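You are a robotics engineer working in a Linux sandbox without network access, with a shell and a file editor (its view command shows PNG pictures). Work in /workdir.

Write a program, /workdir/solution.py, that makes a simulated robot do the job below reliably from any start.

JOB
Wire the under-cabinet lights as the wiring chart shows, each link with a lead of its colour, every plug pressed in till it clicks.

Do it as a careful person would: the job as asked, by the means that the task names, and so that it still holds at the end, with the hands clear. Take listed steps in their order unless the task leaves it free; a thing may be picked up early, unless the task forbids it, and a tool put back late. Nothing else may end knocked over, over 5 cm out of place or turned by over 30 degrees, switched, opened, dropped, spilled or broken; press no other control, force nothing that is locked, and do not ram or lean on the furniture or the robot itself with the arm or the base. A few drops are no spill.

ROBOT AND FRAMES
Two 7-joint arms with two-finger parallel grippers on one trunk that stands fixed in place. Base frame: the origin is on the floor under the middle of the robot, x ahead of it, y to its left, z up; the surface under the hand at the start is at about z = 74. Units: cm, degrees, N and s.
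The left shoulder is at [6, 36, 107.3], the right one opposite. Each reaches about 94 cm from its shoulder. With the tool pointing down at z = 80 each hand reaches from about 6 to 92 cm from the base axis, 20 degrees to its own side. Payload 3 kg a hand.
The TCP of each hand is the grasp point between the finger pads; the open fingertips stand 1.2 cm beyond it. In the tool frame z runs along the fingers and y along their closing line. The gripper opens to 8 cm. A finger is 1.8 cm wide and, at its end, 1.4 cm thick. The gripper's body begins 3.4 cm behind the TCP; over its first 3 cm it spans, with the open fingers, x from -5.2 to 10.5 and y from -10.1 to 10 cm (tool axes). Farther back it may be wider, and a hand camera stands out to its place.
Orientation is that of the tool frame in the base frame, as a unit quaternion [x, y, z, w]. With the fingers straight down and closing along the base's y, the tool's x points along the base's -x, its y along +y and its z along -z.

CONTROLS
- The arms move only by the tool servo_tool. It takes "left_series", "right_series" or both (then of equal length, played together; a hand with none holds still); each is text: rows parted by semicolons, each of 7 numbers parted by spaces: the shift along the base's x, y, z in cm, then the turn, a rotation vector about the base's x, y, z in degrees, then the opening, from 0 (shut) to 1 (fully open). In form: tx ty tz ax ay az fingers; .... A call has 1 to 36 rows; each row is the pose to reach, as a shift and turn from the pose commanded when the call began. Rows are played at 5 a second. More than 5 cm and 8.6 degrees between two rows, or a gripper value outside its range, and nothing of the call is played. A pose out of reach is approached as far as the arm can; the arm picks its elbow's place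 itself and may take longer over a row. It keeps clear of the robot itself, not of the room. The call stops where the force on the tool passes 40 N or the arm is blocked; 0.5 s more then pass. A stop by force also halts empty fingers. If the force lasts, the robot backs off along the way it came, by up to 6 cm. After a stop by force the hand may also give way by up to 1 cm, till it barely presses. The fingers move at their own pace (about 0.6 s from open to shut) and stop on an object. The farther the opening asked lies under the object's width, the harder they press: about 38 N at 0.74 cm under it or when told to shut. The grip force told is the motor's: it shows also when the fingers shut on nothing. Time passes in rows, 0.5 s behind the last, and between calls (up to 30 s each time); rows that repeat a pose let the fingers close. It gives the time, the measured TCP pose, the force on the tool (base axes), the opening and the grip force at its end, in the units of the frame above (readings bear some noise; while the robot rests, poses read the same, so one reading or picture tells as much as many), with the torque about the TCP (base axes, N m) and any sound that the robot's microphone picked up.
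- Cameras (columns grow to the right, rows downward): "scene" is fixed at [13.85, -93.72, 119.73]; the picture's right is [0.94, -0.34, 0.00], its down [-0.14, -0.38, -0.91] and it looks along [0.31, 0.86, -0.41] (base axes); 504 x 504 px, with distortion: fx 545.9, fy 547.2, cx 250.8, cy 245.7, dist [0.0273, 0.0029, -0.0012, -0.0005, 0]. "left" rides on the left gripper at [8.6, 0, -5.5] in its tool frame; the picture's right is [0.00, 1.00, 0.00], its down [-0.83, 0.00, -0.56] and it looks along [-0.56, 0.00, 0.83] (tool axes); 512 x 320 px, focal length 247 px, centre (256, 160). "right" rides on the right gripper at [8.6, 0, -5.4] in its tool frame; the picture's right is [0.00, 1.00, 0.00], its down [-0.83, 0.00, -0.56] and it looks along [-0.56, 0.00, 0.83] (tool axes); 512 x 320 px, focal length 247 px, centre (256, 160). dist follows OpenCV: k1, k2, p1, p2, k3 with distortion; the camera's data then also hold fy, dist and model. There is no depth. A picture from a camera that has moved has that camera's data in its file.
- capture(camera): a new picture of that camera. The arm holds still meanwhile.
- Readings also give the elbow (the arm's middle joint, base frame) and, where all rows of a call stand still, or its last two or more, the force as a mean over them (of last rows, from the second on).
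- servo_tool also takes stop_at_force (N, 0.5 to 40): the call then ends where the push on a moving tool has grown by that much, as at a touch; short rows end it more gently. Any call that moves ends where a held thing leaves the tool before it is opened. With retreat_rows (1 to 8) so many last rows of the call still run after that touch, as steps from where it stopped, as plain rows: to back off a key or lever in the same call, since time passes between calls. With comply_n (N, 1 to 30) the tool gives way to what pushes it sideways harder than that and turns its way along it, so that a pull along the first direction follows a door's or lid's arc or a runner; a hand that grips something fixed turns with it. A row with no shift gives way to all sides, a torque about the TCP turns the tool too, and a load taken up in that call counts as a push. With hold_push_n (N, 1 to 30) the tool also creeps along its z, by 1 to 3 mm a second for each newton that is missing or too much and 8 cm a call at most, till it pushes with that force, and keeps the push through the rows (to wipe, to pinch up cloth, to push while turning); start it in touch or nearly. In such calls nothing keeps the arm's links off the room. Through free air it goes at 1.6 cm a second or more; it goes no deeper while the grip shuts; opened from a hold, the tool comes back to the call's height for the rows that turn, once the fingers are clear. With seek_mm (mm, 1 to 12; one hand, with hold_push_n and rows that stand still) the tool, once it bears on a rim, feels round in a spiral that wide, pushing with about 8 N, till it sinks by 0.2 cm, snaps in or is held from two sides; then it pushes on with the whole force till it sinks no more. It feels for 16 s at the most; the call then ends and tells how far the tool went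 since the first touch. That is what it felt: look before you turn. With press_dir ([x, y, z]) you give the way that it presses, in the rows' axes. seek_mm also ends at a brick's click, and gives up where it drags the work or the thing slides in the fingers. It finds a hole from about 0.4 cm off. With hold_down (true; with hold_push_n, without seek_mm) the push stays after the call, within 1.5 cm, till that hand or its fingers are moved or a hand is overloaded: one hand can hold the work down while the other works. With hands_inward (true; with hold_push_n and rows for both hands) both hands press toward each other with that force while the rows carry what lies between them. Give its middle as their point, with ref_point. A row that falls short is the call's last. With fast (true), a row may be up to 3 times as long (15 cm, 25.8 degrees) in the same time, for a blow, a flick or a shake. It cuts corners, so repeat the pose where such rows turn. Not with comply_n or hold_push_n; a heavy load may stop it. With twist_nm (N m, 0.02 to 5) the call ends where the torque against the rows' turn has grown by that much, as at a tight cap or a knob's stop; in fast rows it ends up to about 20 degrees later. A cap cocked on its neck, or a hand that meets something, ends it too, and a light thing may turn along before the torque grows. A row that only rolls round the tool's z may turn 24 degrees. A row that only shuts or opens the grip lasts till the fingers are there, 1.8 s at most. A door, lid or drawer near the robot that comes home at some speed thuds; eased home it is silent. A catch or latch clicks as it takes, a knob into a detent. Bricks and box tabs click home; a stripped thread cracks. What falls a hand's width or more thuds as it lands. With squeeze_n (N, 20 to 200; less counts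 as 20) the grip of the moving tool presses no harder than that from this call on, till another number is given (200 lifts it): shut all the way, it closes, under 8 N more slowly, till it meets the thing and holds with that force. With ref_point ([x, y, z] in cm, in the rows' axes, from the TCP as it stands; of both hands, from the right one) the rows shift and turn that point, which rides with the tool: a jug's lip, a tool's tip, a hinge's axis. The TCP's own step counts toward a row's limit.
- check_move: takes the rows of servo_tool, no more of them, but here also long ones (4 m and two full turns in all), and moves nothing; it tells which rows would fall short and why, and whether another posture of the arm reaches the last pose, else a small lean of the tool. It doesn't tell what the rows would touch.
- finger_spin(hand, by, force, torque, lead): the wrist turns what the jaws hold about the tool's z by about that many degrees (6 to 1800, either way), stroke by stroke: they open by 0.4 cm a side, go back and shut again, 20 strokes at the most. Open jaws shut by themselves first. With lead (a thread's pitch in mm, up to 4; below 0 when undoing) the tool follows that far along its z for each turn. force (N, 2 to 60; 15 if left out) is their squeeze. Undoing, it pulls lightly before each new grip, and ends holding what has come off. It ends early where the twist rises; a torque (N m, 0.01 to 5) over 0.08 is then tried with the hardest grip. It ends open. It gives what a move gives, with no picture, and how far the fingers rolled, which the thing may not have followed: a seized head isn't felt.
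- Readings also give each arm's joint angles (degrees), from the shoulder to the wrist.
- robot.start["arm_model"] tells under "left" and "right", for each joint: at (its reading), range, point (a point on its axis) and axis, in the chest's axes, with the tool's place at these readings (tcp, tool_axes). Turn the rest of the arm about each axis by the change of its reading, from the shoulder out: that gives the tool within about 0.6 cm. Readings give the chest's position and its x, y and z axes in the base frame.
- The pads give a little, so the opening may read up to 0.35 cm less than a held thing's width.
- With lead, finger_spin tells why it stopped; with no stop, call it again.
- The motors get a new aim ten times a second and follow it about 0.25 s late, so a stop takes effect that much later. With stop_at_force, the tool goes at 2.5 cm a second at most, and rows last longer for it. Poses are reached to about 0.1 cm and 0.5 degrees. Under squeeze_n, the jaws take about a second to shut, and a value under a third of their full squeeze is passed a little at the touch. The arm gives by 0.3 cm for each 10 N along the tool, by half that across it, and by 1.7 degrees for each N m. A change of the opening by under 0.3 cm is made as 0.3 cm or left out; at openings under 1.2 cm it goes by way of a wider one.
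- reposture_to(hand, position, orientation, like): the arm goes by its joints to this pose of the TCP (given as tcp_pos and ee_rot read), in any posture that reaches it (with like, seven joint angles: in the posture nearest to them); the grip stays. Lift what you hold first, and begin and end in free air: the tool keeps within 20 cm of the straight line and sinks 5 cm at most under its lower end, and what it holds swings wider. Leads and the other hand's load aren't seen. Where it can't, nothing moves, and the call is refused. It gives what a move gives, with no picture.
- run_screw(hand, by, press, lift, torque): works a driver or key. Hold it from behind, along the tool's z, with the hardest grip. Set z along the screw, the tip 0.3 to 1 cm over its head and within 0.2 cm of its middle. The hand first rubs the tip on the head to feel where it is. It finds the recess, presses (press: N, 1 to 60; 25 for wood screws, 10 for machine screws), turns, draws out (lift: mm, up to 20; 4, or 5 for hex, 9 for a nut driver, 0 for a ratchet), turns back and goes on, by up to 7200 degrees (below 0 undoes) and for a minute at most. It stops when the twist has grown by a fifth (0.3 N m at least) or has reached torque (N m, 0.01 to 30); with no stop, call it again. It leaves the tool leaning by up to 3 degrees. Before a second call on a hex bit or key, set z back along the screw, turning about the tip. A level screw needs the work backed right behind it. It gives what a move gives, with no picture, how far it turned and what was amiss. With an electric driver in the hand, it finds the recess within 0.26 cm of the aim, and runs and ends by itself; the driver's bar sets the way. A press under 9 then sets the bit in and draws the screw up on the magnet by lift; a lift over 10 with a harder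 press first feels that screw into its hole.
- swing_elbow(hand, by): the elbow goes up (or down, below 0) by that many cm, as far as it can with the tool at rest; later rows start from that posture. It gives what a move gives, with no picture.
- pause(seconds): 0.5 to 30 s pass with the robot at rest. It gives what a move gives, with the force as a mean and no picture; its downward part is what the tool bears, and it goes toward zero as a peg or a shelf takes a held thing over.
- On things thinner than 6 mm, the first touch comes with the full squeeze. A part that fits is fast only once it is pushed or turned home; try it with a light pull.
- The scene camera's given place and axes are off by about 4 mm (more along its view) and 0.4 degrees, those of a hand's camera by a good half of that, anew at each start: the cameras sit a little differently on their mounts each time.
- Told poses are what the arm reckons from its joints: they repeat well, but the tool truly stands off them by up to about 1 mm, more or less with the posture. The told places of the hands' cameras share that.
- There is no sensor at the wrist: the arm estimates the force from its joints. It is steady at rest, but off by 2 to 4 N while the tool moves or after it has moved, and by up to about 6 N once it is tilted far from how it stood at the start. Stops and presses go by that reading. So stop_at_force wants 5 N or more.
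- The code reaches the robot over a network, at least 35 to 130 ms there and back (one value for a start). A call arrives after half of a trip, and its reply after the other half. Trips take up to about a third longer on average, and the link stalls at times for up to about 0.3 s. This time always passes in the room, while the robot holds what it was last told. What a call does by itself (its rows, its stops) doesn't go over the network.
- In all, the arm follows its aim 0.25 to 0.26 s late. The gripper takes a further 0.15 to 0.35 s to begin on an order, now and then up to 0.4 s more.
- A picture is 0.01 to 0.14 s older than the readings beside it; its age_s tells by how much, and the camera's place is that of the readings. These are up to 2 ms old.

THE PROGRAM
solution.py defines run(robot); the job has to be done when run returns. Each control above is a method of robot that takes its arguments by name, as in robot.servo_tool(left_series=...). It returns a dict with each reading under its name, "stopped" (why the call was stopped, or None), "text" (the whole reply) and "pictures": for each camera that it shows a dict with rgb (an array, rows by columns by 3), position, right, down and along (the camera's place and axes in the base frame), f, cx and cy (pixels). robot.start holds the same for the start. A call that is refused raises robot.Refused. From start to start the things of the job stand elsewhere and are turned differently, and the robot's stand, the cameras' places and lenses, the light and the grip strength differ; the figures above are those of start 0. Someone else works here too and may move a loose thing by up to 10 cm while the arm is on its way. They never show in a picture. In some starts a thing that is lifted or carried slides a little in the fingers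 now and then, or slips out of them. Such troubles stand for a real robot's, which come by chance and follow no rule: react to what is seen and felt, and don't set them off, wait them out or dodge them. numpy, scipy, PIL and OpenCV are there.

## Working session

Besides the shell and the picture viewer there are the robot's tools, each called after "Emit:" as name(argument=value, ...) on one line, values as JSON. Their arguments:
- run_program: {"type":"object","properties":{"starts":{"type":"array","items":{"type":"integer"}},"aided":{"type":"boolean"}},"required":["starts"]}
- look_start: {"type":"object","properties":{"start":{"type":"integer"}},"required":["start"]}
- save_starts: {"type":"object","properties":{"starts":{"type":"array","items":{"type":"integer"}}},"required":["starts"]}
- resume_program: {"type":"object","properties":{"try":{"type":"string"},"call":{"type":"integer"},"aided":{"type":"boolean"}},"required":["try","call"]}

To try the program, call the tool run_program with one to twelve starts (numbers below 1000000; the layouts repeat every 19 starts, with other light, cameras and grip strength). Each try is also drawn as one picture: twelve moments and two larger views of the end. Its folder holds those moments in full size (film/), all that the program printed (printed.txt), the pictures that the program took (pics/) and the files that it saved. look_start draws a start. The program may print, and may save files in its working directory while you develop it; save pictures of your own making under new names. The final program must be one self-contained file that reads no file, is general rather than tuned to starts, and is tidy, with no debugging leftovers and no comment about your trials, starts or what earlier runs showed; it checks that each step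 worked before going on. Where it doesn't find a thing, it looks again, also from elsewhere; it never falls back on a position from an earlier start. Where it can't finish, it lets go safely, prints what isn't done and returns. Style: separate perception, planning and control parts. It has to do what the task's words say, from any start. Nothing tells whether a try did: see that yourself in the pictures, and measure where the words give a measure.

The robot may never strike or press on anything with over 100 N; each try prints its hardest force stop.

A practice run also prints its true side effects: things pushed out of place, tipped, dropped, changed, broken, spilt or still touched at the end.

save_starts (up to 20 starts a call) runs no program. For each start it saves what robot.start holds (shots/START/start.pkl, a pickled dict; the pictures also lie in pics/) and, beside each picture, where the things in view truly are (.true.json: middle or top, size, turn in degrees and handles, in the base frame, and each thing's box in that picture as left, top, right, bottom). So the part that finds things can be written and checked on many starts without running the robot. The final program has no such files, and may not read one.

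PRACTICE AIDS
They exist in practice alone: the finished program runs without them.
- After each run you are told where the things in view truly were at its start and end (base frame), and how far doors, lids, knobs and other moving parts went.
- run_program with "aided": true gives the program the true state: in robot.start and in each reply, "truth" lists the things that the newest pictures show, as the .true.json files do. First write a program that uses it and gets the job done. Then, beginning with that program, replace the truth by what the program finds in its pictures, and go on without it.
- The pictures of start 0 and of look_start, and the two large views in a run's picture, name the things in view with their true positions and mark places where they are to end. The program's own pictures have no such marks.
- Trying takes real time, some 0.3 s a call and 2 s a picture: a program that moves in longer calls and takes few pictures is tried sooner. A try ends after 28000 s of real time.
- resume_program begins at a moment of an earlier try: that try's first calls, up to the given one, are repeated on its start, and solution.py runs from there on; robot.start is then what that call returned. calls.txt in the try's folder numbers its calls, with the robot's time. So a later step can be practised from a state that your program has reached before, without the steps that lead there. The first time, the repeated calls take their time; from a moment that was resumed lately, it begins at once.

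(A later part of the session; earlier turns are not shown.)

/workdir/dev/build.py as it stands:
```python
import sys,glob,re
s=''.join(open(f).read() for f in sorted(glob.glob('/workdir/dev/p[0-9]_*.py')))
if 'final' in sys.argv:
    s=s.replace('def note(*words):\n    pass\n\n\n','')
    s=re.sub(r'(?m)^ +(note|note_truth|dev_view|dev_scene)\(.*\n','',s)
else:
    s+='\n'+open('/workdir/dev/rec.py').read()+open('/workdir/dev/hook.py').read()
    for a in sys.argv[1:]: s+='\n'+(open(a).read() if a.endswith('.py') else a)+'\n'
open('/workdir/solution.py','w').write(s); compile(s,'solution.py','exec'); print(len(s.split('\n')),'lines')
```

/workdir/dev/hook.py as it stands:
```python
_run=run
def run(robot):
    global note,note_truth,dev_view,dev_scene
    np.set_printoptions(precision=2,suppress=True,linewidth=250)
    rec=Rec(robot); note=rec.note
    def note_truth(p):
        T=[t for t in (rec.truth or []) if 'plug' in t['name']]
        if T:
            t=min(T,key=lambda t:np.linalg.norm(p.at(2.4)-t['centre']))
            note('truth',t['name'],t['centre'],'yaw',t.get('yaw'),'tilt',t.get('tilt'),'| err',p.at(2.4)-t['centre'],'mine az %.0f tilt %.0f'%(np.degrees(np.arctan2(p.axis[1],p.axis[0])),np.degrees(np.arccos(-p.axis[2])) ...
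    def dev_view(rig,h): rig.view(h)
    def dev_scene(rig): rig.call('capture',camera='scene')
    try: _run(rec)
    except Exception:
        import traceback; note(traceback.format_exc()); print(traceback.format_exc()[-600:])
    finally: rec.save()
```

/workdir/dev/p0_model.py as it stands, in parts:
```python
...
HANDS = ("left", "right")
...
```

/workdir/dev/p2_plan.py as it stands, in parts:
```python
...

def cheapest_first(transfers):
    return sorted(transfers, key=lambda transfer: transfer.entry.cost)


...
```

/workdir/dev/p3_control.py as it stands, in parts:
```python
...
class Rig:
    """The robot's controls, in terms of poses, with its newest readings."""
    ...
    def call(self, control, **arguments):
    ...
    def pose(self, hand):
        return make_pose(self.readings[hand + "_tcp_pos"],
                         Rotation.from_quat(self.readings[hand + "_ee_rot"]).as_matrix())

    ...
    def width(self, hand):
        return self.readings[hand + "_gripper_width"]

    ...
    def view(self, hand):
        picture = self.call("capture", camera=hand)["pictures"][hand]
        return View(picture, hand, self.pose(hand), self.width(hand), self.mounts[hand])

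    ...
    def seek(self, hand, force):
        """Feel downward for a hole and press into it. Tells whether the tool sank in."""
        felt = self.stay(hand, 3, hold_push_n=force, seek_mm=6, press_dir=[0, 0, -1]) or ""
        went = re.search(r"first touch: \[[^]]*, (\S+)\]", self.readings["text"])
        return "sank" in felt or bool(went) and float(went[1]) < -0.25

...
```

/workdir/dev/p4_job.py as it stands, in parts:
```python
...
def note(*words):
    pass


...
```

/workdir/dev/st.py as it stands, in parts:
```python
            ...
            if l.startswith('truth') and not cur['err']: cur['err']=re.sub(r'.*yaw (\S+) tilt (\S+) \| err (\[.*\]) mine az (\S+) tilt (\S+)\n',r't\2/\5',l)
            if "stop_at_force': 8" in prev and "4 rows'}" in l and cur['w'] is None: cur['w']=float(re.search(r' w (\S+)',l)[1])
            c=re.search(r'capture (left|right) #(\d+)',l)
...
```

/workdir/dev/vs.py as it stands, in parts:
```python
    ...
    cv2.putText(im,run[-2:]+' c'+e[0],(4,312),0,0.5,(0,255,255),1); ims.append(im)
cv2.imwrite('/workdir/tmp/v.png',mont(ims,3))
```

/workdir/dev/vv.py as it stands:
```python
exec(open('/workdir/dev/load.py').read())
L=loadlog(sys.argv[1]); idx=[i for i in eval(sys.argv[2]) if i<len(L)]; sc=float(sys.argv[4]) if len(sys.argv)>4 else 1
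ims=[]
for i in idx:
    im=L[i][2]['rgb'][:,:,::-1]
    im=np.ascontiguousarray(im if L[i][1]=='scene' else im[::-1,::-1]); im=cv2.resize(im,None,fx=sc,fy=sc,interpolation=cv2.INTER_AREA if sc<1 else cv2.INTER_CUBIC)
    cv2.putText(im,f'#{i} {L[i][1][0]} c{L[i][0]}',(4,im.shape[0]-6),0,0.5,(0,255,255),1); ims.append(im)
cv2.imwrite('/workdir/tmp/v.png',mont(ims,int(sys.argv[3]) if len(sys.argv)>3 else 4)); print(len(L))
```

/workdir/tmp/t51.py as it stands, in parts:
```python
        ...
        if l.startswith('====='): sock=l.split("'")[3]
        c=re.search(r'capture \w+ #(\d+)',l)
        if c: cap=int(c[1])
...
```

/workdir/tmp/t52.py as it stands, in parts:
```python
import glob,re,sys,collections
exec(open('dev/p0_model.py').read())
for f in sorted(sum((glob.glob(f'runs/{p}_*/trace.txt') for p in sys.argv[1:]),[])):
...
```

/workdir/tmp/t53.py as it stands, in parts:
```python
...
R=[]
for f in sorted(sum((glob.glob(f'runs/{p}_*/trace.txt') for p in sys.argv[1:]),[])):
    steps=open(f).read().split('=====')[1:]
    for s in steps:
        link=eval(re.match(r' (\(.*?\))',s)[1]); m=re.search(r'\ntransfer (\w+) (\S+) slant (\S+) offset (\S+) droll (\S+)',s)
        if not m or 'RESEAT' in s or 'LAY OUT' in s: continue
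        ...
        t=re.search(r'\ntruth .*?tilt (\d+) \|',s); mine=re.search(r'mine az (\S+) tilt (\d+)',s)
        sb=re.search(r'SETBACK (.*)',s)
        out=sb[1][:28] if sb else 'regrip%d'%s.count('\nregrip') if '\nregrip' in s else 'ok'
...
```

```bash
cd /workdir && cmp solution.py dev/old/v037/solution.py && echo same; ls runs/037_start147 ; ls runs/037_start147/pics | wc -l; ls runs/037_start147/pics | head -8; head -c 600 runs/037_start147/pics/$(ls runs/037_start147/pics | grep json | sed -n 5p); echo; sed -n 28,150p runs/037_start147/calls.txt | awk '{printf "%s:%s ", $1, substr($4,1,4)}'; echo; ls runs/037_start147/pics | grep png | sed -n 1,70p | tr '\n' ' '
```

```text
same
calls.txt
film
film.png
pics
printed.txt
solution.py
648
000_left.json
000_left.png
000_right.json
000_right.png
000_scene.json
000_scene.png
004_right.json
004_right.png
{"position": [47.15, -29.53, 97.02], "right": [-0.5694, 0.8221, 0.0014], "down": [0.711, 0.4915, 0.5029], "along": [0.4127, 0.2873, -0.8644], "f": 246.9, "cx": 256.0, "cy": 160.0, "age_s": 0.024}
28:serv 29:capt 30:serv 31:repo 32:chec 33:repo 34:chec 35:serv 36:capt 37:serv 38:serv 39:serv 40:serv 41:serv 42:serv 43:serv 44:serv 45:serv 46:serv 47:serv 48:serv 49:serv 50:serv 51:serv 52:serv 53:serv 54:serv 55:serv 56:repo 57:chec 58:serv 59:capt 60:serv 61:capt 62:serv 63:capt 64:serv 65:capt 66:serv 67:serv 68:repo 69:chec 70:serv 71:capt 72:serv 73:serv 74:serv 75:serv 76:serv 77:serv 78:serv 79:serv 80:serv 81:serv 82:serv 83:serv 84:serv 85:serv 86:repo 87:repo 88:chec 89:repo 90:repo 91:chec 92:serv 93:capt 94:serv 95:serv 96:serv 97:serv 98:serv 99:serv 100:serv 101:serv 102:serv 103:serv 104:serv 105:serv 106:serv 107:serv 108:repo 109:chec 110:serv 111:capt 112:serv 113:capt 114:serv 115:capt 116:serv 117:capt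 118:serv 119:serv 120:repo 121:chec 122:serv 123:capt 124:serv 125:capt 126:serv 127:capt 128:serv 129:capt 130:serv 131:repo 132:repo 133:chec 134:serv 135:capt 136:serv 137:serv 138:serv 139:serv 140:serv 141:serv 142:serv 143:serv 144:serv 145:serv 146:serv 147:serv 148:serv 149:serv 150:repo 
000_left.png 000_right.png 000_scene.png 004_right.png 009_right.png 011_right.png 013_right.png 016_right.png 018_right.png 026_left.png 028_left.png 030_left.png 033_left.png 035_left.png 044_left.png 074_left.png 077_left.png 079_left.png 081_left.png 089_left.png 1000_right.png 1002_right.png 1007_right.png 1009_right.png 1014_right.png 1016_right.png 1018_right.png 1024_right.png 1026_right.png 1028_right.png 1034_right.png 1036_right.png 1038_right.png 1040_right.png 1045_right.png 1064_right.png 1066_right.png 1068_right.png 1070_right.png 1076_right.png 1078_right.png 1080_right.png 1082_right.png 1102_right.png 1104_right.png 1106_right.png 1113_right.png 1115_right.png 1117_right.png 1123_right.png 1125_right.png 1130_right.png 1132_right.png 1137_right.png 1139_right.png 1141_right.png 1147_right.png 1149_right.png 1151_right.png 1157_right.png 1159_right.png 1164_right.png 1166_right.png 116_left.png 1171_right.png 1173_right.png 1175_right.png 1182_right.png 1184_right.png 1186_right.png 
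```

```bash
cd /workdir && cat > dev/vp.py <<'EOF'
# montage of a run's own pictures: python dev/vp.py RUN "[numbers]"|list cols scale
import sys,glob,os,cv2,numpy as np
fs=sorted(glob.glob(f'/workdir/runs/{sys.argv[1]}/pics/*.png'),key=lambda f:int(os.path.basename(f).split('_')[0]))
if sys.argv[2]=='list': print(' '.join(os.path.basename(f)[:-4].replace('_left','l').replace('_right','r') for f in fs[:int(sys.argv[3])])); sys.exit()
want=eval(sys.argv[2]); sc=float(sys.argv[4]); cols=int(sys.argv[3]); ims=[]
for f in fs:
    if int(os.path.basename(f).split('_')[0]) in want:
        im=cv2.resize(np.ascontiguousarray(cv2.imread(f)[::-1,::-1]),None,fx=sc,fy=sc,interpolation=cv2.INTER_AREA); cv2.putText(im,os.path.basename(f)[:-4],(4,im.shape[0]-6),0,0.5,(0,255,255),1); ims.append(im)
h,w=ims[0].shape[:2]; M=np.zeros(((len(ims)+cols-1)//cols*h,cols*w,3),np.uint8)
for k,i in enumerate(ims): M[k//cols*h:k//cols*h+h,k%cols*w:k%cols*w+w]=i
cv2.imwrite('/workdir/tmp/v.png',M)
EOF
python dev/vp.py 037_start147 list 130; python dev/vp.py 037_start150 list 130;  python dev/vp.py 037_start148 list 70
```

```text
000_scene 000l 000r 004r 009r 011r 013r 016r 018r 026l 028l 030l 033l 035l 044l 074l 077l 079l 081l 089l 116l 137l 139l 141l 144l 151l 153l 155l 157l 164r 185r 187r 189r 191r 198r 200r 202r 204r 231r 233r 235r 242r 244r 246r 252r 254r 256r 258r 291r 293r 295r 301r 303r 305r 312r 314r 316r 318r 345r 347r 349r 355r 357r 360r 366r 368r 370r 372r 399r 401r 403r 409r 411r 413r 419r 422r 424r 426r 450r 452r 454r 460r 462r 464r 471r 473r 479l 481l 496r 516r 518r 521r 523r 529r 548r 567r 570r 572r 574r 580r 600l 620r 622r 624r 626r 633r 651r 653r 655r 657r 683r 685r 687r 693r 695r 698r 704r 706r 708r 710r 752r 754r 756r 762r 764r 766r 773r 775r 780r 782r
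000_scene 000l 000r 003r 008r 010r 013r 015r 017r 026l 028l 030l 033l 035l 047r 072r 074r 076r 079r 088l 113l 115l 117l 119l 126l 128l 130l 133l 159r 162r 164r 172l 174l 176l 183l 185l 187l 189l 196l 198l 200l 202l 227l 229l 231l 237l 239l 241l 248l 250l 252l 254l 261l 263l 265l 267l 296l 298l 300l 307l 309l 311l 317l 319l 321l 323l 330l 332l 334l 336l 361r 363r 365r 372l 374l 376l 383l 385l 387l 389l 413l 415l 417l 424l 426l 428l 435r 437r 443l 445l 452r 473l 475l 477l 479l 485l 504l 528l 530l 532l 534l 541l 559l 579r 581r 583r 585r 592r 616r 618r 620r 622r 629l 659r 679r 681r 683r 685r 714r 716r 718r 726l 728l 730l 736l 738l 740l 742l 767r 769r
000_scene 000l 000r 003r 008r 010r 013r 015r 017r 026l 028l 030l 033l 035l 043r 076r 078r 080r 082r 091l 103l 105l 107l 110l 118r 130r 132r 134r 137r 145l 157l 159l 161l 163l 190r 193r 195r 202l 204l 207l 213l 215l 217l 219l 227r 251r 253r 260l 262l 272r 293r 295r 297r 299r 306r 331l 350l 352l 354l 356l 363l 383r 404l 406l 408l 410l 417l 441l 461l 463l
```

```bash
cd /workdir && python dev/vp.py 037_start147 "[44,77,89,116,139,144,153,157,164,187,191,204]" 4 0.75
```

```text
(no output)
```

View /workdir/tmp/v.png

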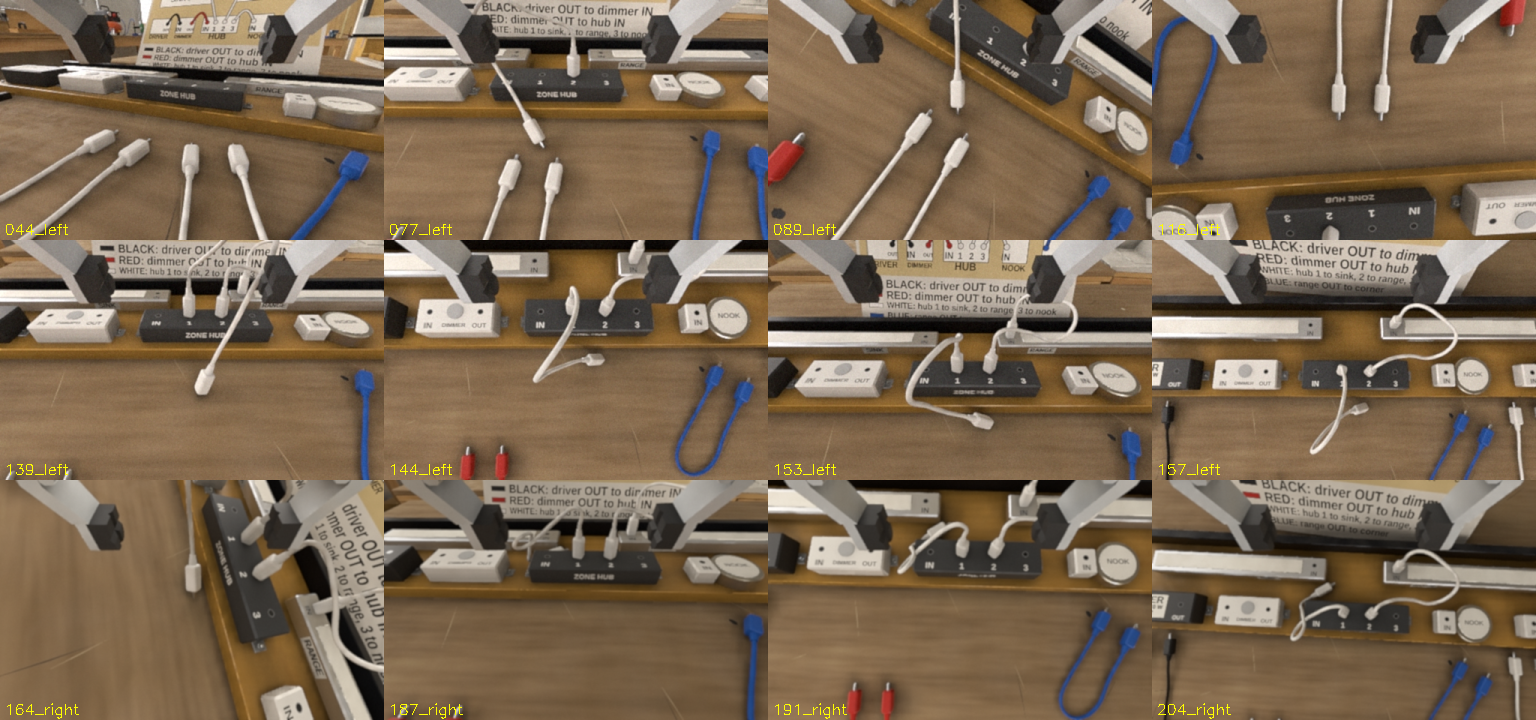

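```bash
cd /workdir && python dev/vp.py 037_start147 "[137,141,258,318,372,426,473,481,496,523,529,548,574,580,600,626]" 4 0.75
```

```text
(no output)
```

View /workdir/tmp/v.png

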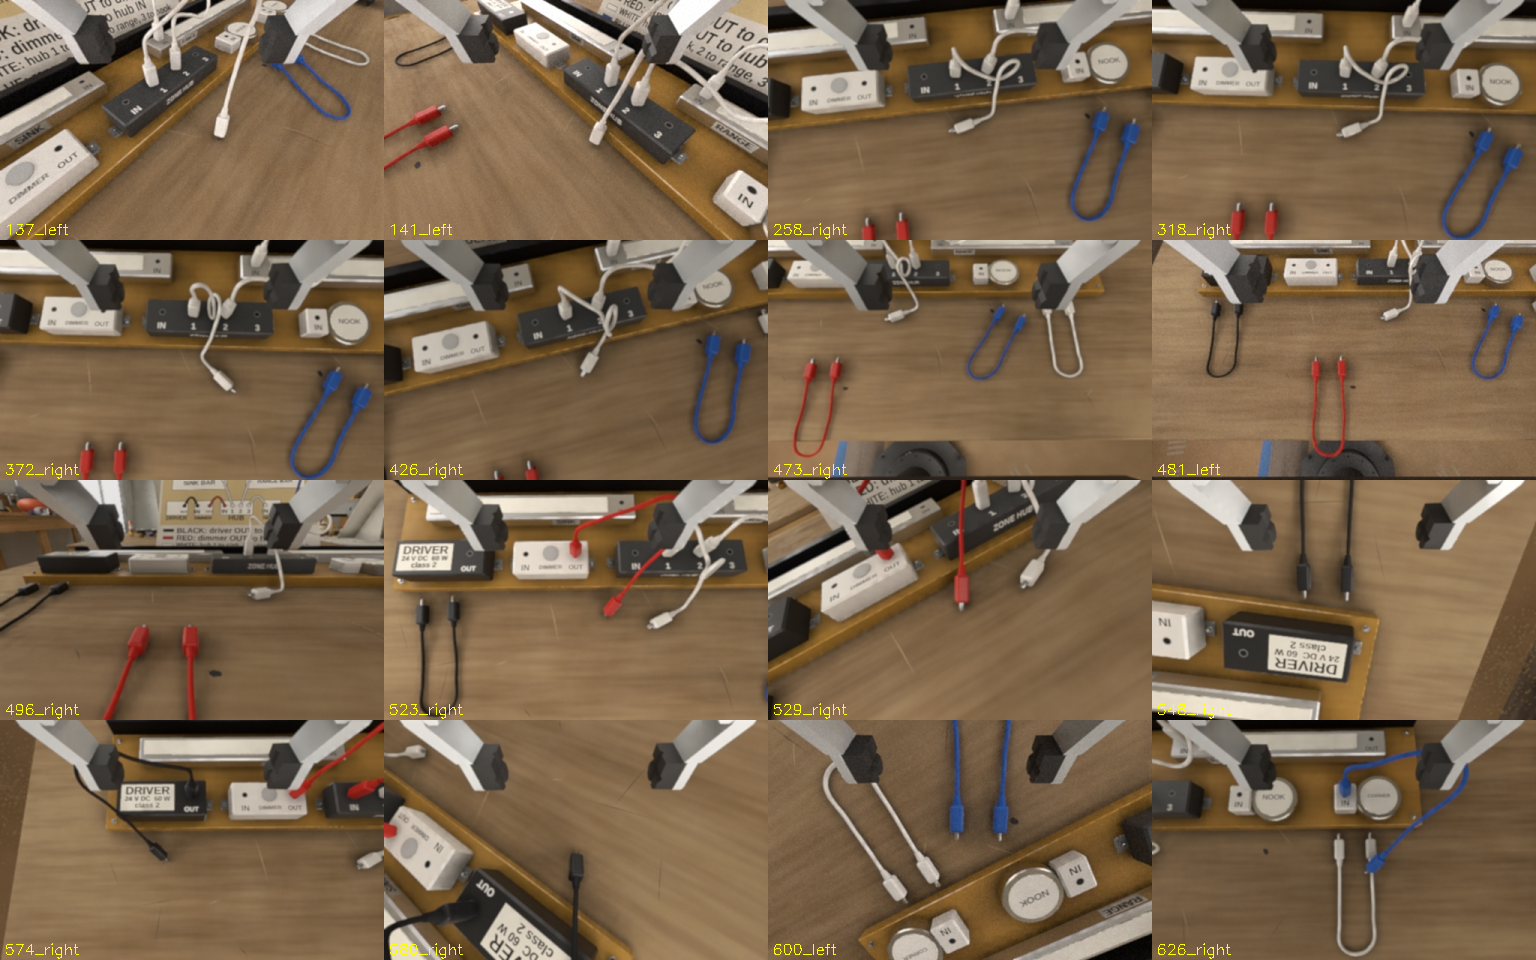

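```bash
cd /workdir && python dev/build.py "Wiring.STEPS=6"
```

```text
1777 lines
```

Emit:
run_program(starts=[147,150,148], aided=true)

```text
start 147: the program ran to its end; ended at 528 s after 199 calls; force stops 0; side effects: none; picture: runs/038_start147/film.png
truly, at the start (base frame, cm): black link lead middle [38.2, 24.0, 74.3]; black barrel plug middle [46.4, 27.1, 74.6], turned -84.0 degrees; black barrel plug middle [46.9, 22.6, 74.6], turned -84.0 degrees; red link lead middle [25.7, 4.1, 74.3]; red barrel plug middle [34.0, 6.5, 74.6], turned -88.0 degrees; red barrel plug middle [34.1, 2.0, 74.6], turned -88.0 degrees; white link lead middle [32.7, -6.8, 74.3]; white barrel plug middle [41.3, -5.5, 74.6], turned -96.0 degrees; white barrel plug middle [40.9, -9.9, 74.6], turned -96.0 degrees; white link lead middle [34.4, -19.5, 74.5]; white barrel plug middle [41.8, -15.1, 74.6], turned -72.0 degrees; white barrel plug middle [43.1, -18.8, 74.7], turned -72.0 degrees; white link lead middle [38.3, -39.5, 74.3]; white barrel plug middle [46.8, -37.3, 74.6], turned -90.0 degrees; white barrel plug middle [46.8, -41.8, 74.6], turned -90.0 degrees; blue link lead middle [37.2, -25.4, 74.3]
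truly, at the end (base frame, cm): white link lead middle [57.8, -17.4, 83.2]; white barrel plug middle [61.9, -16.0, 79.2], turned 90.0 degrees; white link lead middle [51.6, -18.8, 86.2]; white barrel plug middle [53.9, -15.8, 79.8], turned 170.0 degrees; white barrel plug middle [53.9, -24.2, 79.2], turned 81.0 degrees; leg socket middle [30.5, -71.1, 76.3], turned -90.0 degrees; leg socket middle [39.3, -71.1, 76.3], turned -90.0 degrees; leg socket middle [30.5, -82.6, 76.3], turned -90.0 degrees; leg socket middle [39.3, -82.6, 76.3], turned -90.0 degrees; toe kick clip middle [48.9, -73.0, 75.5], turned -90.0 degrees; lock pin middle [57.5, -71.6, 76.2], turned -90.0 degrees
Not done: the red link between dimmer OUT and hub IN.
Not done: the black link between driver OUT and dimmer IN.
Not done: the blue link between corner IN and range OUT.

start 150: the program ran to its end; ended at 464 s after 198 calls; force stops 0; side effects: none; picture: runs/038_start150/film.png
truly, at the start (base frame, cm): black link lead middle [41.8, 37.4, 74.3]; black barrel plug middle [50.5, 37.5, 74.6], turned -105.0 degrees; black barrel plug middle [49.4, 33.1, 74.6], turned -105.0 degrees; red link lead middle [38.3, 22.7, 74.3]; red barrel plug middle [45.2, 28.0, 74.6], turned -67.0 degrees; red barrel plug middle [47.0, 23.9, 74.6], turned -67.0 degrees; white link lead middle [40.1, 13.4, 74.3]; white barrel plug middle [48.8, 13.9, 74.6], turned -101.0 degrees; white barrel plug middle [47.9, 9.5, 74.7], turned -101.0 degrees; white link lead middle [48.3, 10.1, 74.3]; white barrel plug middle [56.9, 8.4, 74.6], turned -115.0 degrees; white barrel plug middle [55.0, 4.4, 74.6], turned -115.0 degrees; white link lead middle [44.4, -29.6, 74.3]; white barrel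 plug middle [52.1, -25.6, 74.6], turned -78.0 degrees; white barrel plug middle [53.1, -30.0, 74.6], turned -77.0 degrees; blue link lead middle [39.7, -17.9, 74.3]
truly, at the end (base frame, cm): black link lead middle [41.8, 37.4, 74.3]; black barrel plug middle [50.5, 37.5, 74.6], turned -105.0 degrees; black barrel plug middle [49.4, 33.1, 74.6], turned -105.0 degrees; red link lead middle [38.3, 22.7, 74.3]; red barrel plug middle [45.2, 28.0, 74.6], turned -67.0 degrees; red barrel plug middle [47.0, 23.9, 74.6], turned -67.0 degrees; white link lead middle [70.0, 4.1, 84.1]; white barrel plug middle [71.9, -1.0, 79.2], turned 90.0 degrees; white barrel plug middle [63.9, 3.3, 79.9], turned 40.0 degrees; white link lead middle [67.7, 13.8, 82.8]; white barrel plug middle [71.9, 13.0, 79.2], turned 80.0 degrees; white barrel plug middle [63.9, 7.6, 79.8], turned 40.0 degrees; white link lead middle [63.7, -4.5, 87.2]; white barrel plug middle [63.9, -0.8, 79.8], turned 140.0 degrees; white barrel plug middle [63.9, -9.2, 79.2], turned 90.0 degrees; blue link lead middle [39.7, -17.8, 74.3]
Not done: the red link between dimmer OUT and hub IN.
Not done: the black link between driver OUT and dimmer IN.
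Not done: the blue link between corner IN and range OUT.

start 148: the program ran to its end; ended at 483 s after 202 calls; force stops 0; side effects: none; picture: runs/038_start148/film.png
truly, at the start (base frame, cm): black link lead middle [37.2, 40.4, 74.3]; black barrel plug middle [45.8, 41.9, 74.6], turned -95.0 degrees; black barrel plug middle [45.4, 37.4, 74.6], turned -95.0 degrees; red link lead middle [40.7, 25.7, 74.3]; red barrel plug middle [48.7, 29.1, 74.6], turned -82.0 degrees; red barrel plug middle [49.4, 24.6, 74.6], turned -82.0 degrees; white link lead middle [45.3, 14.1, 74.3]; white barrel plug middle [53.9, 15.4, 74.6], turned -96.0 degrees; white barrel plug middle [53.4, 10.9, 74.6], turned -96.0 degrees; white link lead middle [47.0, -3.5, 74.3]; white barrel plug middle [55.4, -1.0, 74.6], turned -88.0 degrees; white barrel plug middle [55.5, -5.5, 74.6], turned -88.0 degrees; white link lead middle [42.4, -18.0, 74.3]; white barrel plug middle [50.6, -21.1, 74.6], turned -125.0 degrees; white barrel plug middle [48.0, -24.8, 74.6], turned -125.0 degrees; blue link lead middle [47.1, -11.1, 74.3]
truly, at the end (base frame, cm): black link lead middle [37.2, 40.4, 74.3]; black barrel plug middle [45.8, 41.9, 74.6], turned -95.0 degrees; black barrel plug middle [45.4, 37.4, 74.6], turned -95.0 degrees; red link lead middle [40.7, 25.7, 74.3]; red barrel plug middle [48.7, 29.1, 74.6], turned -82.0 degrees; red barrel plug middle [49.4, 24.6, 74.6], turned -82.0 degrees; white link lead middle [67.6, 13.8, 83.3]; white barrel plug middle [72.0, 13.0, 79.3], turned 79.0 degrees; white barrel plug middle [63.8, 7.7, 79.9], turned 31.0 degrees; white link lead middle [69.8, 3.8, 84.2]; white barrel plug middle [71.9, -1.0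, 79.2], turned 91.0 degrees; white barrel plug middle [63.9, 3.4, 79.9], turned -19.0 degrees; white link lead middle [63.6, -4.4, 87.2]; white barrel plug middle [63.9, -0.8, 79.8], turned 150.0 degrees; white barrel plug middle [63.9, -9.2, 79.2], turned 90.0 degrees; blue link lead middle [47.8, -9.5, 74.3]
Not done: the red link between dimmer OUT and hub IN.
Not done: the black link between driver OUT and dimmer IN.
Not done: the blue link between corner IN and range OUT.
```

```bash
cd /workdir && python dev/vp.py 037_start150 "[47,74,79,88,113,115,117,119,128,133,162,189,202,254,267,323,389,479,485,534]" 5 0.6; for r in 147 150; do awk '{printf "%s:%s:%s ", $1, $2, substr($4,1,2)}' runs/037_start$r/calls.txt | cut -d' ' -f$([ $r = 147 ] && echo 92-150 || echo 36-100); done
```

```text
92:217.4:se 93:217.5:ca 94:219.5:se 95:221.5:se 96:223.4:se 97:225.0:se 98:232.7:se 99:237.5:se 100:239.3:se 101:240.4:se 102:242.2:se 103:244.8:se 104:246.6:se 105:249.8:se 106:257.7:se 107:259.0:se 108:262.8:re 109:263.0:ch 110:264.6:se 111:264.8:ca 112:266.8:se 113:267.0:ca 114:269.1:se 115:269.3:ca 116:271.5:se 117:271.7:ca 118:280.2:se 119:281.4:se 120:285.8:re 121:286.0:ch 122:287.2:se 123:287.4:ca 124:289.6:se 125:289.7:ca 126:291.8:se 127:291.9:ca 128:294.3:se 129:294.4:ca 130:301.7:se 131:304.9:re 132:311.2:re 133:311.5:ch 134:313.4:se 135:313.5:ca 136:315.8:se 137:317.6:se 138:319.5:se 139:321.1:se 140:328.0:se 141:346.0:se 142:348.7:se 143:349.9:se 144:351.0:se 145:352.8:se 146:354.7:se 147:357.7:se 148:365.6:se 149:366.8:se 150:372.8:re
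36:66.5:ch 37:68.3:se 38:68.3:ca 39:70.2:se 40:72.0:se 41:74.1:se 42:75.7:se 43:83.3:se 44:92.1:se 45:93.8:se 46:95.0:se 47:96.7:se 48:99.4:se 49:101.0:se 50:104.0:se 51:111.9:se 52:113.3:se 53:118.3:re 54:118.4:ch 55:120.0:se 56:120.0:ca 57:122.0:se 58:122.0:ca 59:124.2:se 60:124.2:ca 61:126.4:se 62:126.4:ca 63:142.1:se 64:143.3:se 65:146.3:re 66:150.1:re 67:150.2:ch 68:151.9:se 69:152.0:ca 70:155.0:se 71:156.7:se 72:158.5:se 73:160.1:se 74:164.6:se 75:182.5:se 76:183.9:se 77:184.6:se 78:200.6:se 79:202.4:se 80:204.8:se 81:206.7:se 82:208.5:se 83:211.5:se 84:219.2:se 85:221.3:se 86:226.9:re 87:227.0:ch 88:228.6:se 89:228.8:ca 90:230.8:se 91:230.8:ca 92:232.8:se 93:232.9:ca 94:235.8:se 95:235.9:ca 96:247.5:se 97:248.6:se 98:253.7:re 99:253.8:ch 100:255.0:se
```

View /workdir/tmp/v.png

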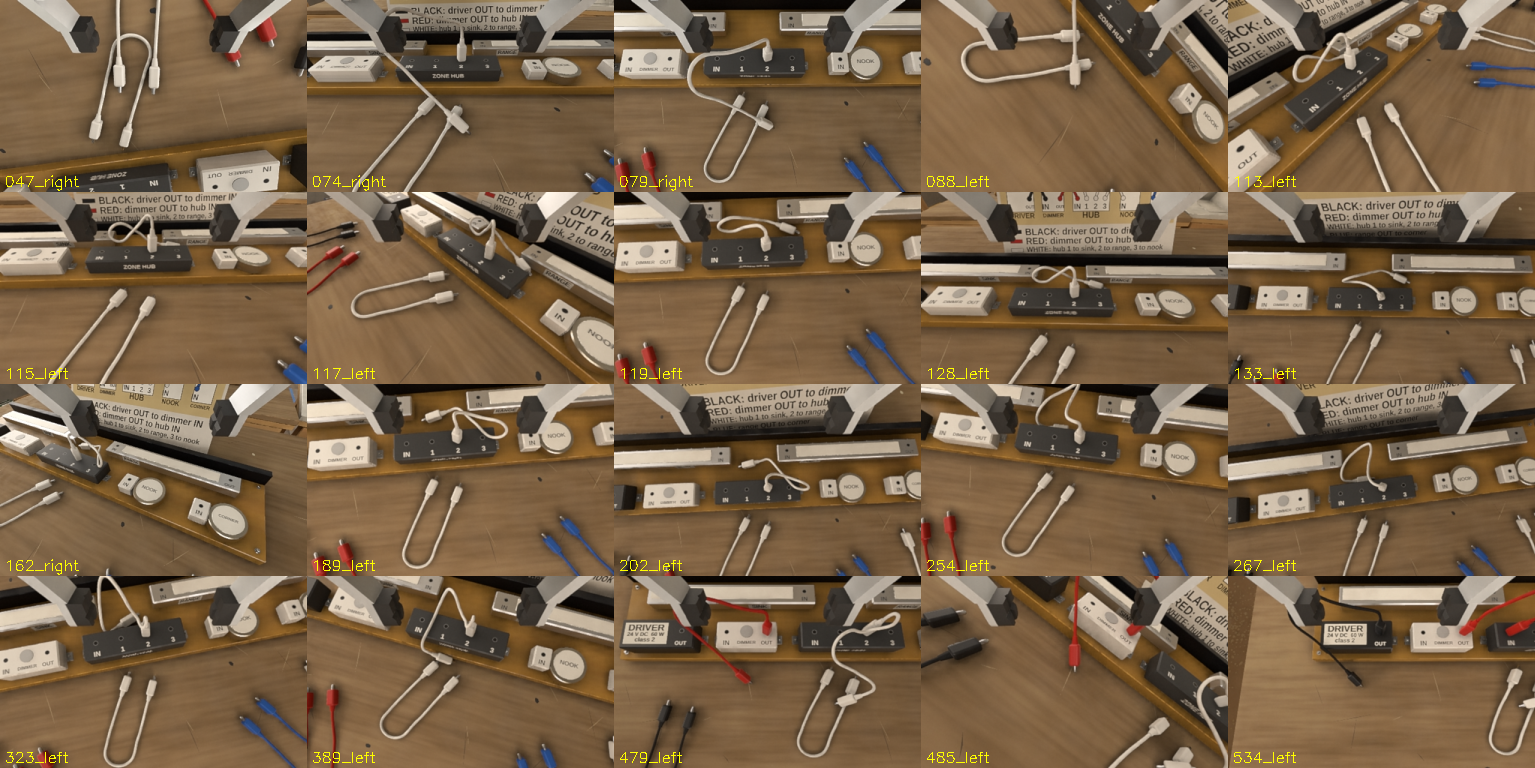

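```bash
cd /workdir && cat > tmp/e32.py <<'EOF'
def _run(robot):
    s=_pk.load(open('/workdir/shots/0/start.pkl','rb'))
    for k in s:
        if k not in robot.start and k!='truth': robot.start[k]=s[k]
    rig=Rig(robot); h=min(HANDS,key=lambda h:abs(rig.pose(h)[1,3])); rig.opening[h]=0.0
    note(h,rig.pose(h).round(2).tolist(),rig.width(h),robot.start[h+'_contact_force'],robot.start[h+'_wrist_torque'])
    rig.view(h); rig.call('capture',camera='scene')
    rig.seek(h,25); note(rig.readings['text'][:500]); rig.view(h); rig.call('capture',camera='scene')
EOF
python dev/build.py tmp/e32.py
```

```text
1785 lines
```

Emit:
resume_program(try="037_start147", call=140, aided=true)

```text
start 147: the program ran to its end; ended at 347 s after 5 calls; force stops 0; side effects: ul white2 lead a is still touched; ul white2 lead is still touched; picture: runs/039_start147/film.png
truly, at the start (base frame, cm): black link lead middle [38.2, 24.0, 74.3]; black barrel plug middle [46.4, 27.1, 74.6], turned -84.0 degrees; black barrel plug middle [46.9, 22.6, 74.6], turned -84.0 degrees; red link lead middle [25.7, 4.1, 74.3]; red barrel plug middle [34.0, 6.5, 74.6], turned -88.0 degrees; red barrel plug middle [34.1, 2.0, 74.6], turned -88.0 degrees; white link lead middle [32.7, -6.8, 74.3]; white barrel plug middle [41.3, -5.5, 74.6], turned -96.0 degrees; white barrel plug middle [40.9, -9.9, 74.6], turned -96.0 degrees; white link lead middle [34.4, -19.5, 74.5]; white barrel plug middle [41.8, -15.1, 74.6], turned -72.0 degrees; white barrel plug middle [43.1, -18.8, 74.7], turned -72.0 degrees; white link lead middle [38.3, -39.5, 74.3]; white barrel plug middle [46.8, -37.3, 74.6], turned -90.0 degrees; white barrel plug middle [46.8, -41.8, 74.6],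 turned -90.0 degrees; blue link lead middle [37.2, -25.4, 74.3]
truly, at the end (base frame, cm): black link lead middle [38.2, 24.0, 74.3]; black barrel plug middle [46.4, 27.1, 74.6], turned -84.0 degrees; black barrel plug middle [46.9, 22.6, 74.6], turned -84.0 degrees; red barrel plug middle [34.0, 6.5, 74.6], turned -88.0 degrees; red barrel plug middle [34.1, 2.0, 74.6], turned -88.0 degrees; white link lead middle [56.6, -1.4, 82.5]; white barrel plug middle [61.6, -1.5, 79.7], turned -110.0 degrees; white barrel plug middle [53.9, -7.4, 79.8], turned -20.0 degrees; white link lead middle [57.8, -17.5, 83.7]; white barrel plug middle [53.9, -11.6, 79.8], turned 138.0 degrees; white barrel plug middle [61.9, -16.0, 79.2], turned 91.0 degrees; blue link lead middle [37.2, -25.4, 74.3]; blue barrel plug middle [45.6, -27.8, 74.6], turned -120.0 degrees; blue barrel plug middle [43.3, -31.6, 74.6], turned -121.0 degrees; wiring chart middle [78.6, -8.8, 87.3], turned -95.0 degrees
```

Emit:
resume_program(try="037_start150", call=74, aided=true)

```text
start 150: the program ran to its end; ended at 183 s after 5 calls; force stops 0; side effects: ul white2 lead b is still touched; ul white2 lead is still touched; picture: runs/040_start150/film.png
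truly, at the start (base frame, cm): black link lead middle [41.8, 37.4, 74.3]; black barrel plug middle [50.5, 37.5, 74.6], turned -105.0 degrees; black barrel plug middle [49.4, 33.1, 74.6], turned -105.0 degrees; red link lead middle [38.3, 22.7, 74.3]; red barrel plug middle [45.2, 28.0, 74.6], turned -67.0 degrees; red barrel plug middle [47.0, 23.9, 74.6], turned -67.0 degrees; white link lead middle [40.1, 13.4, 74.3]; white barrel plug middle [48.8, 13.9, 74.6], turned -101.0 degrees; white barrel plug middle [47.9, 9.5, 74.7], turned -101.0 degrees; white link lead middle [48.3, 10.1, 74.3]; white barrel plug middle [56.9, 8.4, 74.6], turned -115.0 degrees; white barrel plug middle [55.0, 4.4, 74.6], turned -115.0 degrees; white link lead middle [44.4, -29.6, 74.3]; white barrel plug middle [52.1, -25.6, 74.6], turned -78.0 degrees; white barrel plug middle [53.1, -30.0, 74.6], turned -77.0 degrees; blue link lead middle [39.7, -17.9, 74.3]
truly, at the end (base frame, cm): black link lead middle [41.8, 37.4, 74.3]; black barrel plug middle [50.5, 37.5, 74.6], turned -105.0 degrees; black barrel plug middle [49.4, 33.1, 74.6], turned -105.0 degrees; red link lead middle [38.3, 22.7, 74.3]; red barrel plug middle [45.2, 28.0, 74.6], turned -67.0 degrees; red barrel plug middle [47.0, 23.9, 74.6], turned -67.0 degrees; white link lead middle [69.8, 4.1, 83.7]; white barrel plug middle [63.9, 3.3, 79.9], turned -161.0 degrees; white barrel plug middle [72.1, -1.1, 80.1], turned 100.0 degrees; white link lead middle [48.5, 10.3, 74.3]; white barrel plug middle [56.9, 8.7, 74.6], turned -119.0 degrees; white barrel plug middle [55.2, 4.3, 74.6], turned -117.0 degrees; white link lead middle [44.4, -29.6, 74.3]; white barrel plug middle [52.1, -25.6, 74.6], turned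 -78.0 degrees; white barrel plug middle [53.1, -30.0, 74.6], turned -77.0 degrees; blue link lead middle [39.7, -17.9, 74.3]
```

```bash
cd /workdir && for r in 039_start147 040_start150; do grep -v "^right_\|^left_\|^time\|^chest" runs/$r/trace.txt | cut -c1-330; python dev/vv.py $r "[0,2]" 2 1.0; cp tmp/v.png tmp/v_$r.png; done; python -c "
import cv2,numpy as np
cv2.imwrite('tmp/v.png',np.vstack([cv2.imread('tmp/v_039_start147.png'),cv2.imread('tmp/v_040_start150.png')]))"
```

```text
right [[-0.28, -0.94, 0.19, 61.61], [-0.78, 0.34, 0.52, -2.56], [-0.56, -0.0, -0.83, 82.64], [0.0, 0.0, 0.0, 1.0]] 1.23 [0.3, 0.8, 1.6] [0.03, 0.01, -0.01]
  1 capture right #0
    near [61.9, -1.8, 81.3] yaw -110.0 tilt 25 in tool [ 0.07 -0.01  1.57]
  2 capture scene #1
  3 servo_tool {'right_series': '3 rows', 'hold_push_n': 25, 'seek_mm': 6, 'press_dir': [0, 0, -1]} t=346/46 [61.43, -2.03, 80.93] w 1.23 F [2.4, 0.4, 7.2] q [75, 50, -49, 112, 102, 47, -111]  the right tool went since the first touch: [-0.22, 0.49, -0.34]
    near [61.6, -1.5, 79.7] yaw -110.0 tilt 38 in tool [0.22 0.03 1.33]
  4 capture right #2
    near [61.6, -1.5, 79.7] yaw -110.0 tilt 38 in tool [0.22 0.03 1.33]
  5 capture scene #3
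4
left [[-0.82, -0.17, 0.55, 70.92], [-0.14, 0.99, 0.09, -1.29], [-0.56, -0.0, -0.83, 82.78], [0.0, 0.0, 0.0, 1.0]] 1.22 [-1.8, 1.0, -0.4] [-0.07, -0.18, 0.08]
  1 capture left #0
    near [71.7, -1.1, 81.2] yaw 101.0 tilt 11 in tool [0.22 0.06 1.76]
  2 capture scene #1
  3 servo_tool {'left_series': '3 rows', 'hold_push_n': 25, 'seek_mm': 6, 'press_dir': [0, 0, -1]} t=183/55 [71.56, -1.26, 81.47] w 1.22 F [-2.7, 6.5, 6.6] q [59, 55, -32, 94, -5, 14, 59]  the left tool went since the first touch: [0.64, -0.09, -0.18]
    near [72.1, -1.1, 80.1] yaw 100.0 tilt 19 in tool [0.3  0.06 1.45]
  4 capture left #2
    near [72.1, -1.1, 80.1] yaw 100.0 tilt 19 in tool [0.3  0.06 1.45]
  5 capture scene #3
4
```

View /workdir/tmp/v.png

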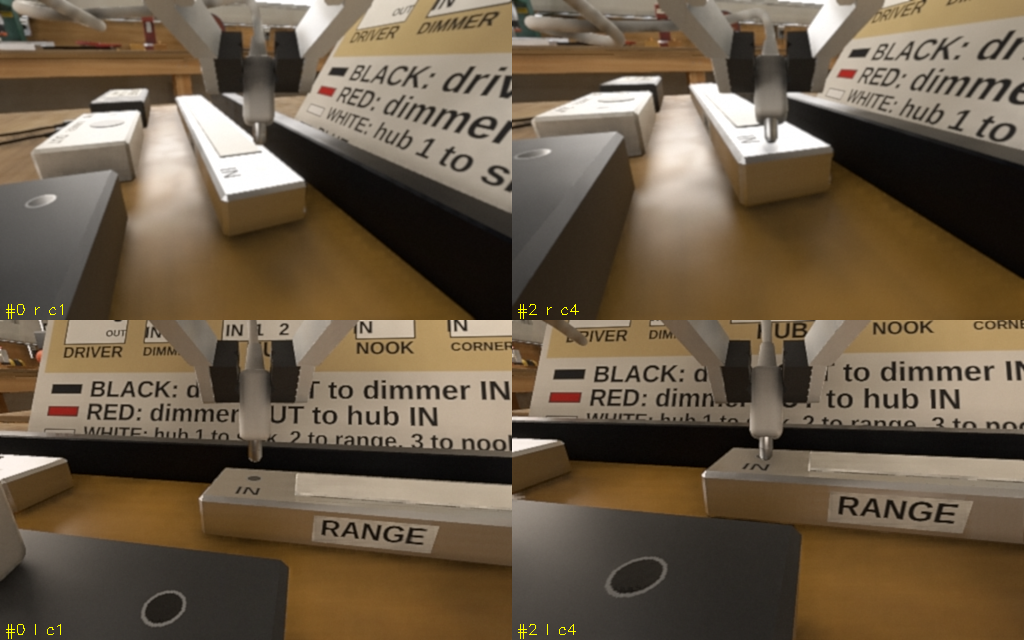

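```bash
cd /workdir && cat > tmp/t61.py <<'EOF'
import glob,re,sys,pickle
exec(open('dev/p0_model.py').read()); np.set_printoptions(precision=2,suppress=True,linewidth=200)
R=[]
for f in sorted(sum((glob.glob(f'runs/{p}_*/trace.txt') for p in sys.argv[1:]),[])):
    for s in open(f).read().split('=====')[1:]:
      link=eval(re.match(r' (\(.*?\))',s)[1]); teth='\nfree' in s.split('\ntransfer')[0]
      for part in s.split('\ntransfer')[1:]:
        m=re.match(r' (\w+) (\S+) slant (\S+) offset (\S+)',part); sl,off=float(m[3]),float(m[4])
        if 'seek_mm' not in part: continue
        pre=part[:part.index('seek_mm')]
        if "stop_at_force': 8" not in pre: continue
        calls=re.split(r'\n  (?=\d+ )',pre[pre.index("stop_at_force': 8"):])[1:-1]
        a=np.radians(sl); nom=-off*np.array([np.cos(a),0,-np.sin(a)])+0.7*np.array([np.sin(a),0,np.cos(a)])
        obs=[]
        for c in calls:
            N=[(np.array(list(map(float,q[1].split()))),int(q[0])) for q in re.findall(r'tilt (\d+) in tool \[(.*?)\]',c)]
            obs.append(min(N,key=lambda n:np.linalg.norm(n[0]-nom)) if N else None)
        if not obs or obs[-1] is None or obs[0] is None: continue
        cap=re.findall(r'capture \w+ #(\d+)',pre); post=part[part.index('seek_mm'):]
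        sb=re.search(r'SETBACK (.*)',post)
        R.append(dict(run=f.split('/')[1],link=link,teth=teth,slant=sl,off=off,nom=nom,obs=obs,cap=int(cap[-1]) if 'capture' in calls[-1] else None,seeks=post.count('seek_mm'),sb=sb and sb[1][:30],hand=m[1]))
print(len(R)); pickle.dump(R,open('tmp/held.pkl','wb'))
for r in R:
    d=[None if o is None else (o[0]-r['nom'])[::2] for o in r['obs']]
    if np.linalg.norm(d[-1])>0.42 or r['obs'][-1][1]>9 or r['seeks']>1: print(r['run'],r['link'][2] if r['teth'] else r['link'][1],'T' if r['teth'] else 'L',r['slant'],r['off'],*[x for x in d[:-1] if x is not None],'tilt',r['obs'][-1][1],'seeks',r['seeks'],r['sb'] or '')
EOF
python tmp/t61.py 025 026 027 028 031 034 038
```

```text
313
028_start101 range IN T 34.0 0.93 [-0.28  0.12] [-0.34  0.09] [-0.23  0.14] tilt 13 seeks 1 
028_start101 driver OUT L -65.0 -0.93 [-0.4  0.1] [-0.39  0.14] [-0.4   0.11] [-0.41  0.19] tilt 0 seeks 1 
028_start102 range IN T 34.0 0.93 [-0.12  0.3 ] [-0.2  0.3] [-0.15  0.39] tilt 10 seeks 1 
028_start102 sink IN T 34.0 0.93 [0.92 0.4 ] [0.85 0.38] [0.95 0.36] tilt 1 seeks 1 
028_start103 range IN T 34.0 0.93 [-0.26  0.24] [-0.28  0.14] [-0.36  0.17] tilt 10 seeks 1 
028_start104 range IN T 34.0 0.93 [-0.27  0.27] [-0.32  0.27] [-0.38  0.27] tilt 7 seeks 1 
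028_start104 sink IN T -50.0 -0.93 [-0.78  0.01] [-0.78 -0.02] [-0.75  0.03] tilt 6 seeks 2 the plug has slipped in the fi
028_start105 hub 2 L 40.0 0.93 [-0.25 -0.3 ] [-0.34 -0.28] [-0.39 -0.19] [-0.43 -0.18] tilt 3 seeks 1 
028_start105 range IN T 34.0 0.93 [-0.16  0.56] [-0.15  0.56] [-0.2   0.58] tilt 12 seeks 1 the plug does not go home
028_start105 nook IN T 50.0 0.93 [0.09 0.58] [0.   0.58] [0.07 0.64] tilt 11 seeks 1 
028_start110 range IN T 34.0 0.93 [-0.23  0.61] [-0.19  0.62] [-0.2   0.59] tilt 14 seeks 1 
028_start110 sink IN T 34.0 0.93 [0.59 0.15] [0.57 0.19] [0.57 0.17] tilt 4 seeks 1 
028_start97 range IN T 34.0 0.93 [-0.46  0.43] [-0.45  0.46] [-0.43  0.36] tilt 8 seeks 1 
028_start98 sink IN T 34.0 0.93 [0.43 0.13] [0.41 0.15] [0.41 0.22] tilt 1 seeks 1 
028_start99 sink IN T 34.0 0.93 [-0.3   0.16] [-0.22  0.17] [-0.26  0.13] tilt 10 seeks 1 
031_start119 range IN T 42.0 0.93 [-0.06  0.08] [-0.07  0.1 ] [-0.09  0.08] tilt 11 seeks 1 
031_start119 sink IN T 34.0 0.93 [-0.36  0.21] [-0.39  0.28] [-0.35  0.28] tilt 8 seeks 1 
031_start121 range IN T 34.0 0.93 [-0.19  0.42] [-0.16  0.4 ] [-0.2   0.38] tilt 8 seeks 1 
031_start123 range IN T 34.0 0.93 [-0.13  0.35] [-0.04  0.27] [-0.03  0.33] tilt 11 seeks 1 
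031_start124 range IN T 34.0 0.93 [-0.09  0.37] [-0.14  0.41] [-0.18  0.32] tilt 10 seeks 1 
031_start124 sink IN T 42.0 0.93 [0.07 0.06] [0.05 0.06] [0.16 0.09] tilt 11 seeks 1 
031_start125 range IN T 34.0 0.93 [-0.4   0.25] [-0.43  0.32] [-0.4   0.35] tilt 8 seeks 1 
031_start125 dimmer IN T 42.0 0.93 [0.01 0.23] [-0.05  0.19] [-0.08  0.17] tilt 10 seeks 1 
031_start126 range IN T 42.0 0.93 [0.13 0.08] [0.12 0.13] [0.1  0.15] tilt 11 seeks 1 
031_start127 range IN T 42.0 0.93 [ 0.02 -0.13] [ 0.04 -0.05] [ 0.02 -0.03] tilt 10 seeks 1 
031_start127 driver OUT L 46.0 0.93 [0.1  0.03] [0.11 0.07] [0.08 0.09] [0.1  0.06] tilt 1 seeks 3 
031_start128 sink IN T 34.0 0.93 [-0.46  0.39] [-0.45  0.35] [-0.48  0.32] tilt 18 seeks 1 
031_start128 hub 3 L -58.0 -0.93 [-0.1   0.43] [-0.05  0.52] [-0.07  0.46] [-0.03  0.47] tilt 0 seeks 1 
031_start130 sink IN T 34.0 0.93 [-0.09 -0.05] [-0.11  0.06] [-0.14  0.03] tilt 10 seeks 1 
031_start131 range IN T 34.0 0.93 [-0.24  0.28] [-0.21  0.23] [-0.31  0.29] tilt 8 seeks 1 
031_start131 sink IN T 42.0 0.93 [0.   0.01] [ 0.02 -0.02] [-0.01  0.01] tilt 10 seeks 1 
031_start131 dimmer IN T 34.0 0.93 [-0.06  0.38] [-0.07  0.31] [-0.07  0.38] tilt 13 seeks 1 
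034_start116 sink IN T 34.0 0.93 [-0.25 -0.37] [-0.24 -0.21] [-0.3  -0.32] tilt 1 seeks 1 the right hand cannot rise
034_start118 sink IN T 34.0 0.93 [0.36 0.4 ] [0.35 0.39] [0.3  0.37] tilt 3 seeks 1 
038_start147 hub 1 L -58.0 -0.93 [-0.17  0.1 ] [-0.11  0.15] [-0.1   0.11] [-0.08  0.17] tilt 0 seeks 3 
038_start148 sink IN T 34.0 0.93 [-0.37  0.25] [-0.37  0.31] [-0.34  0.26] tilt 6 seeks 1 
```

```bash
cd /workdir && cat > tmp/e33.py <<'EOF'
def _run(robot):
    s=_pk.load(open('/workdir/shots/0/start.pkl','rb'))
    for k in s:
        if k not in robot.start and k!='truth': robot.start[k]=s[k]
    rig=Rig(robot); h=min(HANDS,key=lambda h:abs(rig.pose(h)[1,3]))
    note(h,rig.pose(h).round(2).tolist(),rig.width(h),robot.start[h+'_contact_force'])
    rig.view(h); note([(t['centre'],t.get('yaw'),t.get('tilt')) for t in robot.truth if 'white barrel' in t['name']])
EOF
python dev/build.py tmp/e33.py
```

```text
1784 lines
```

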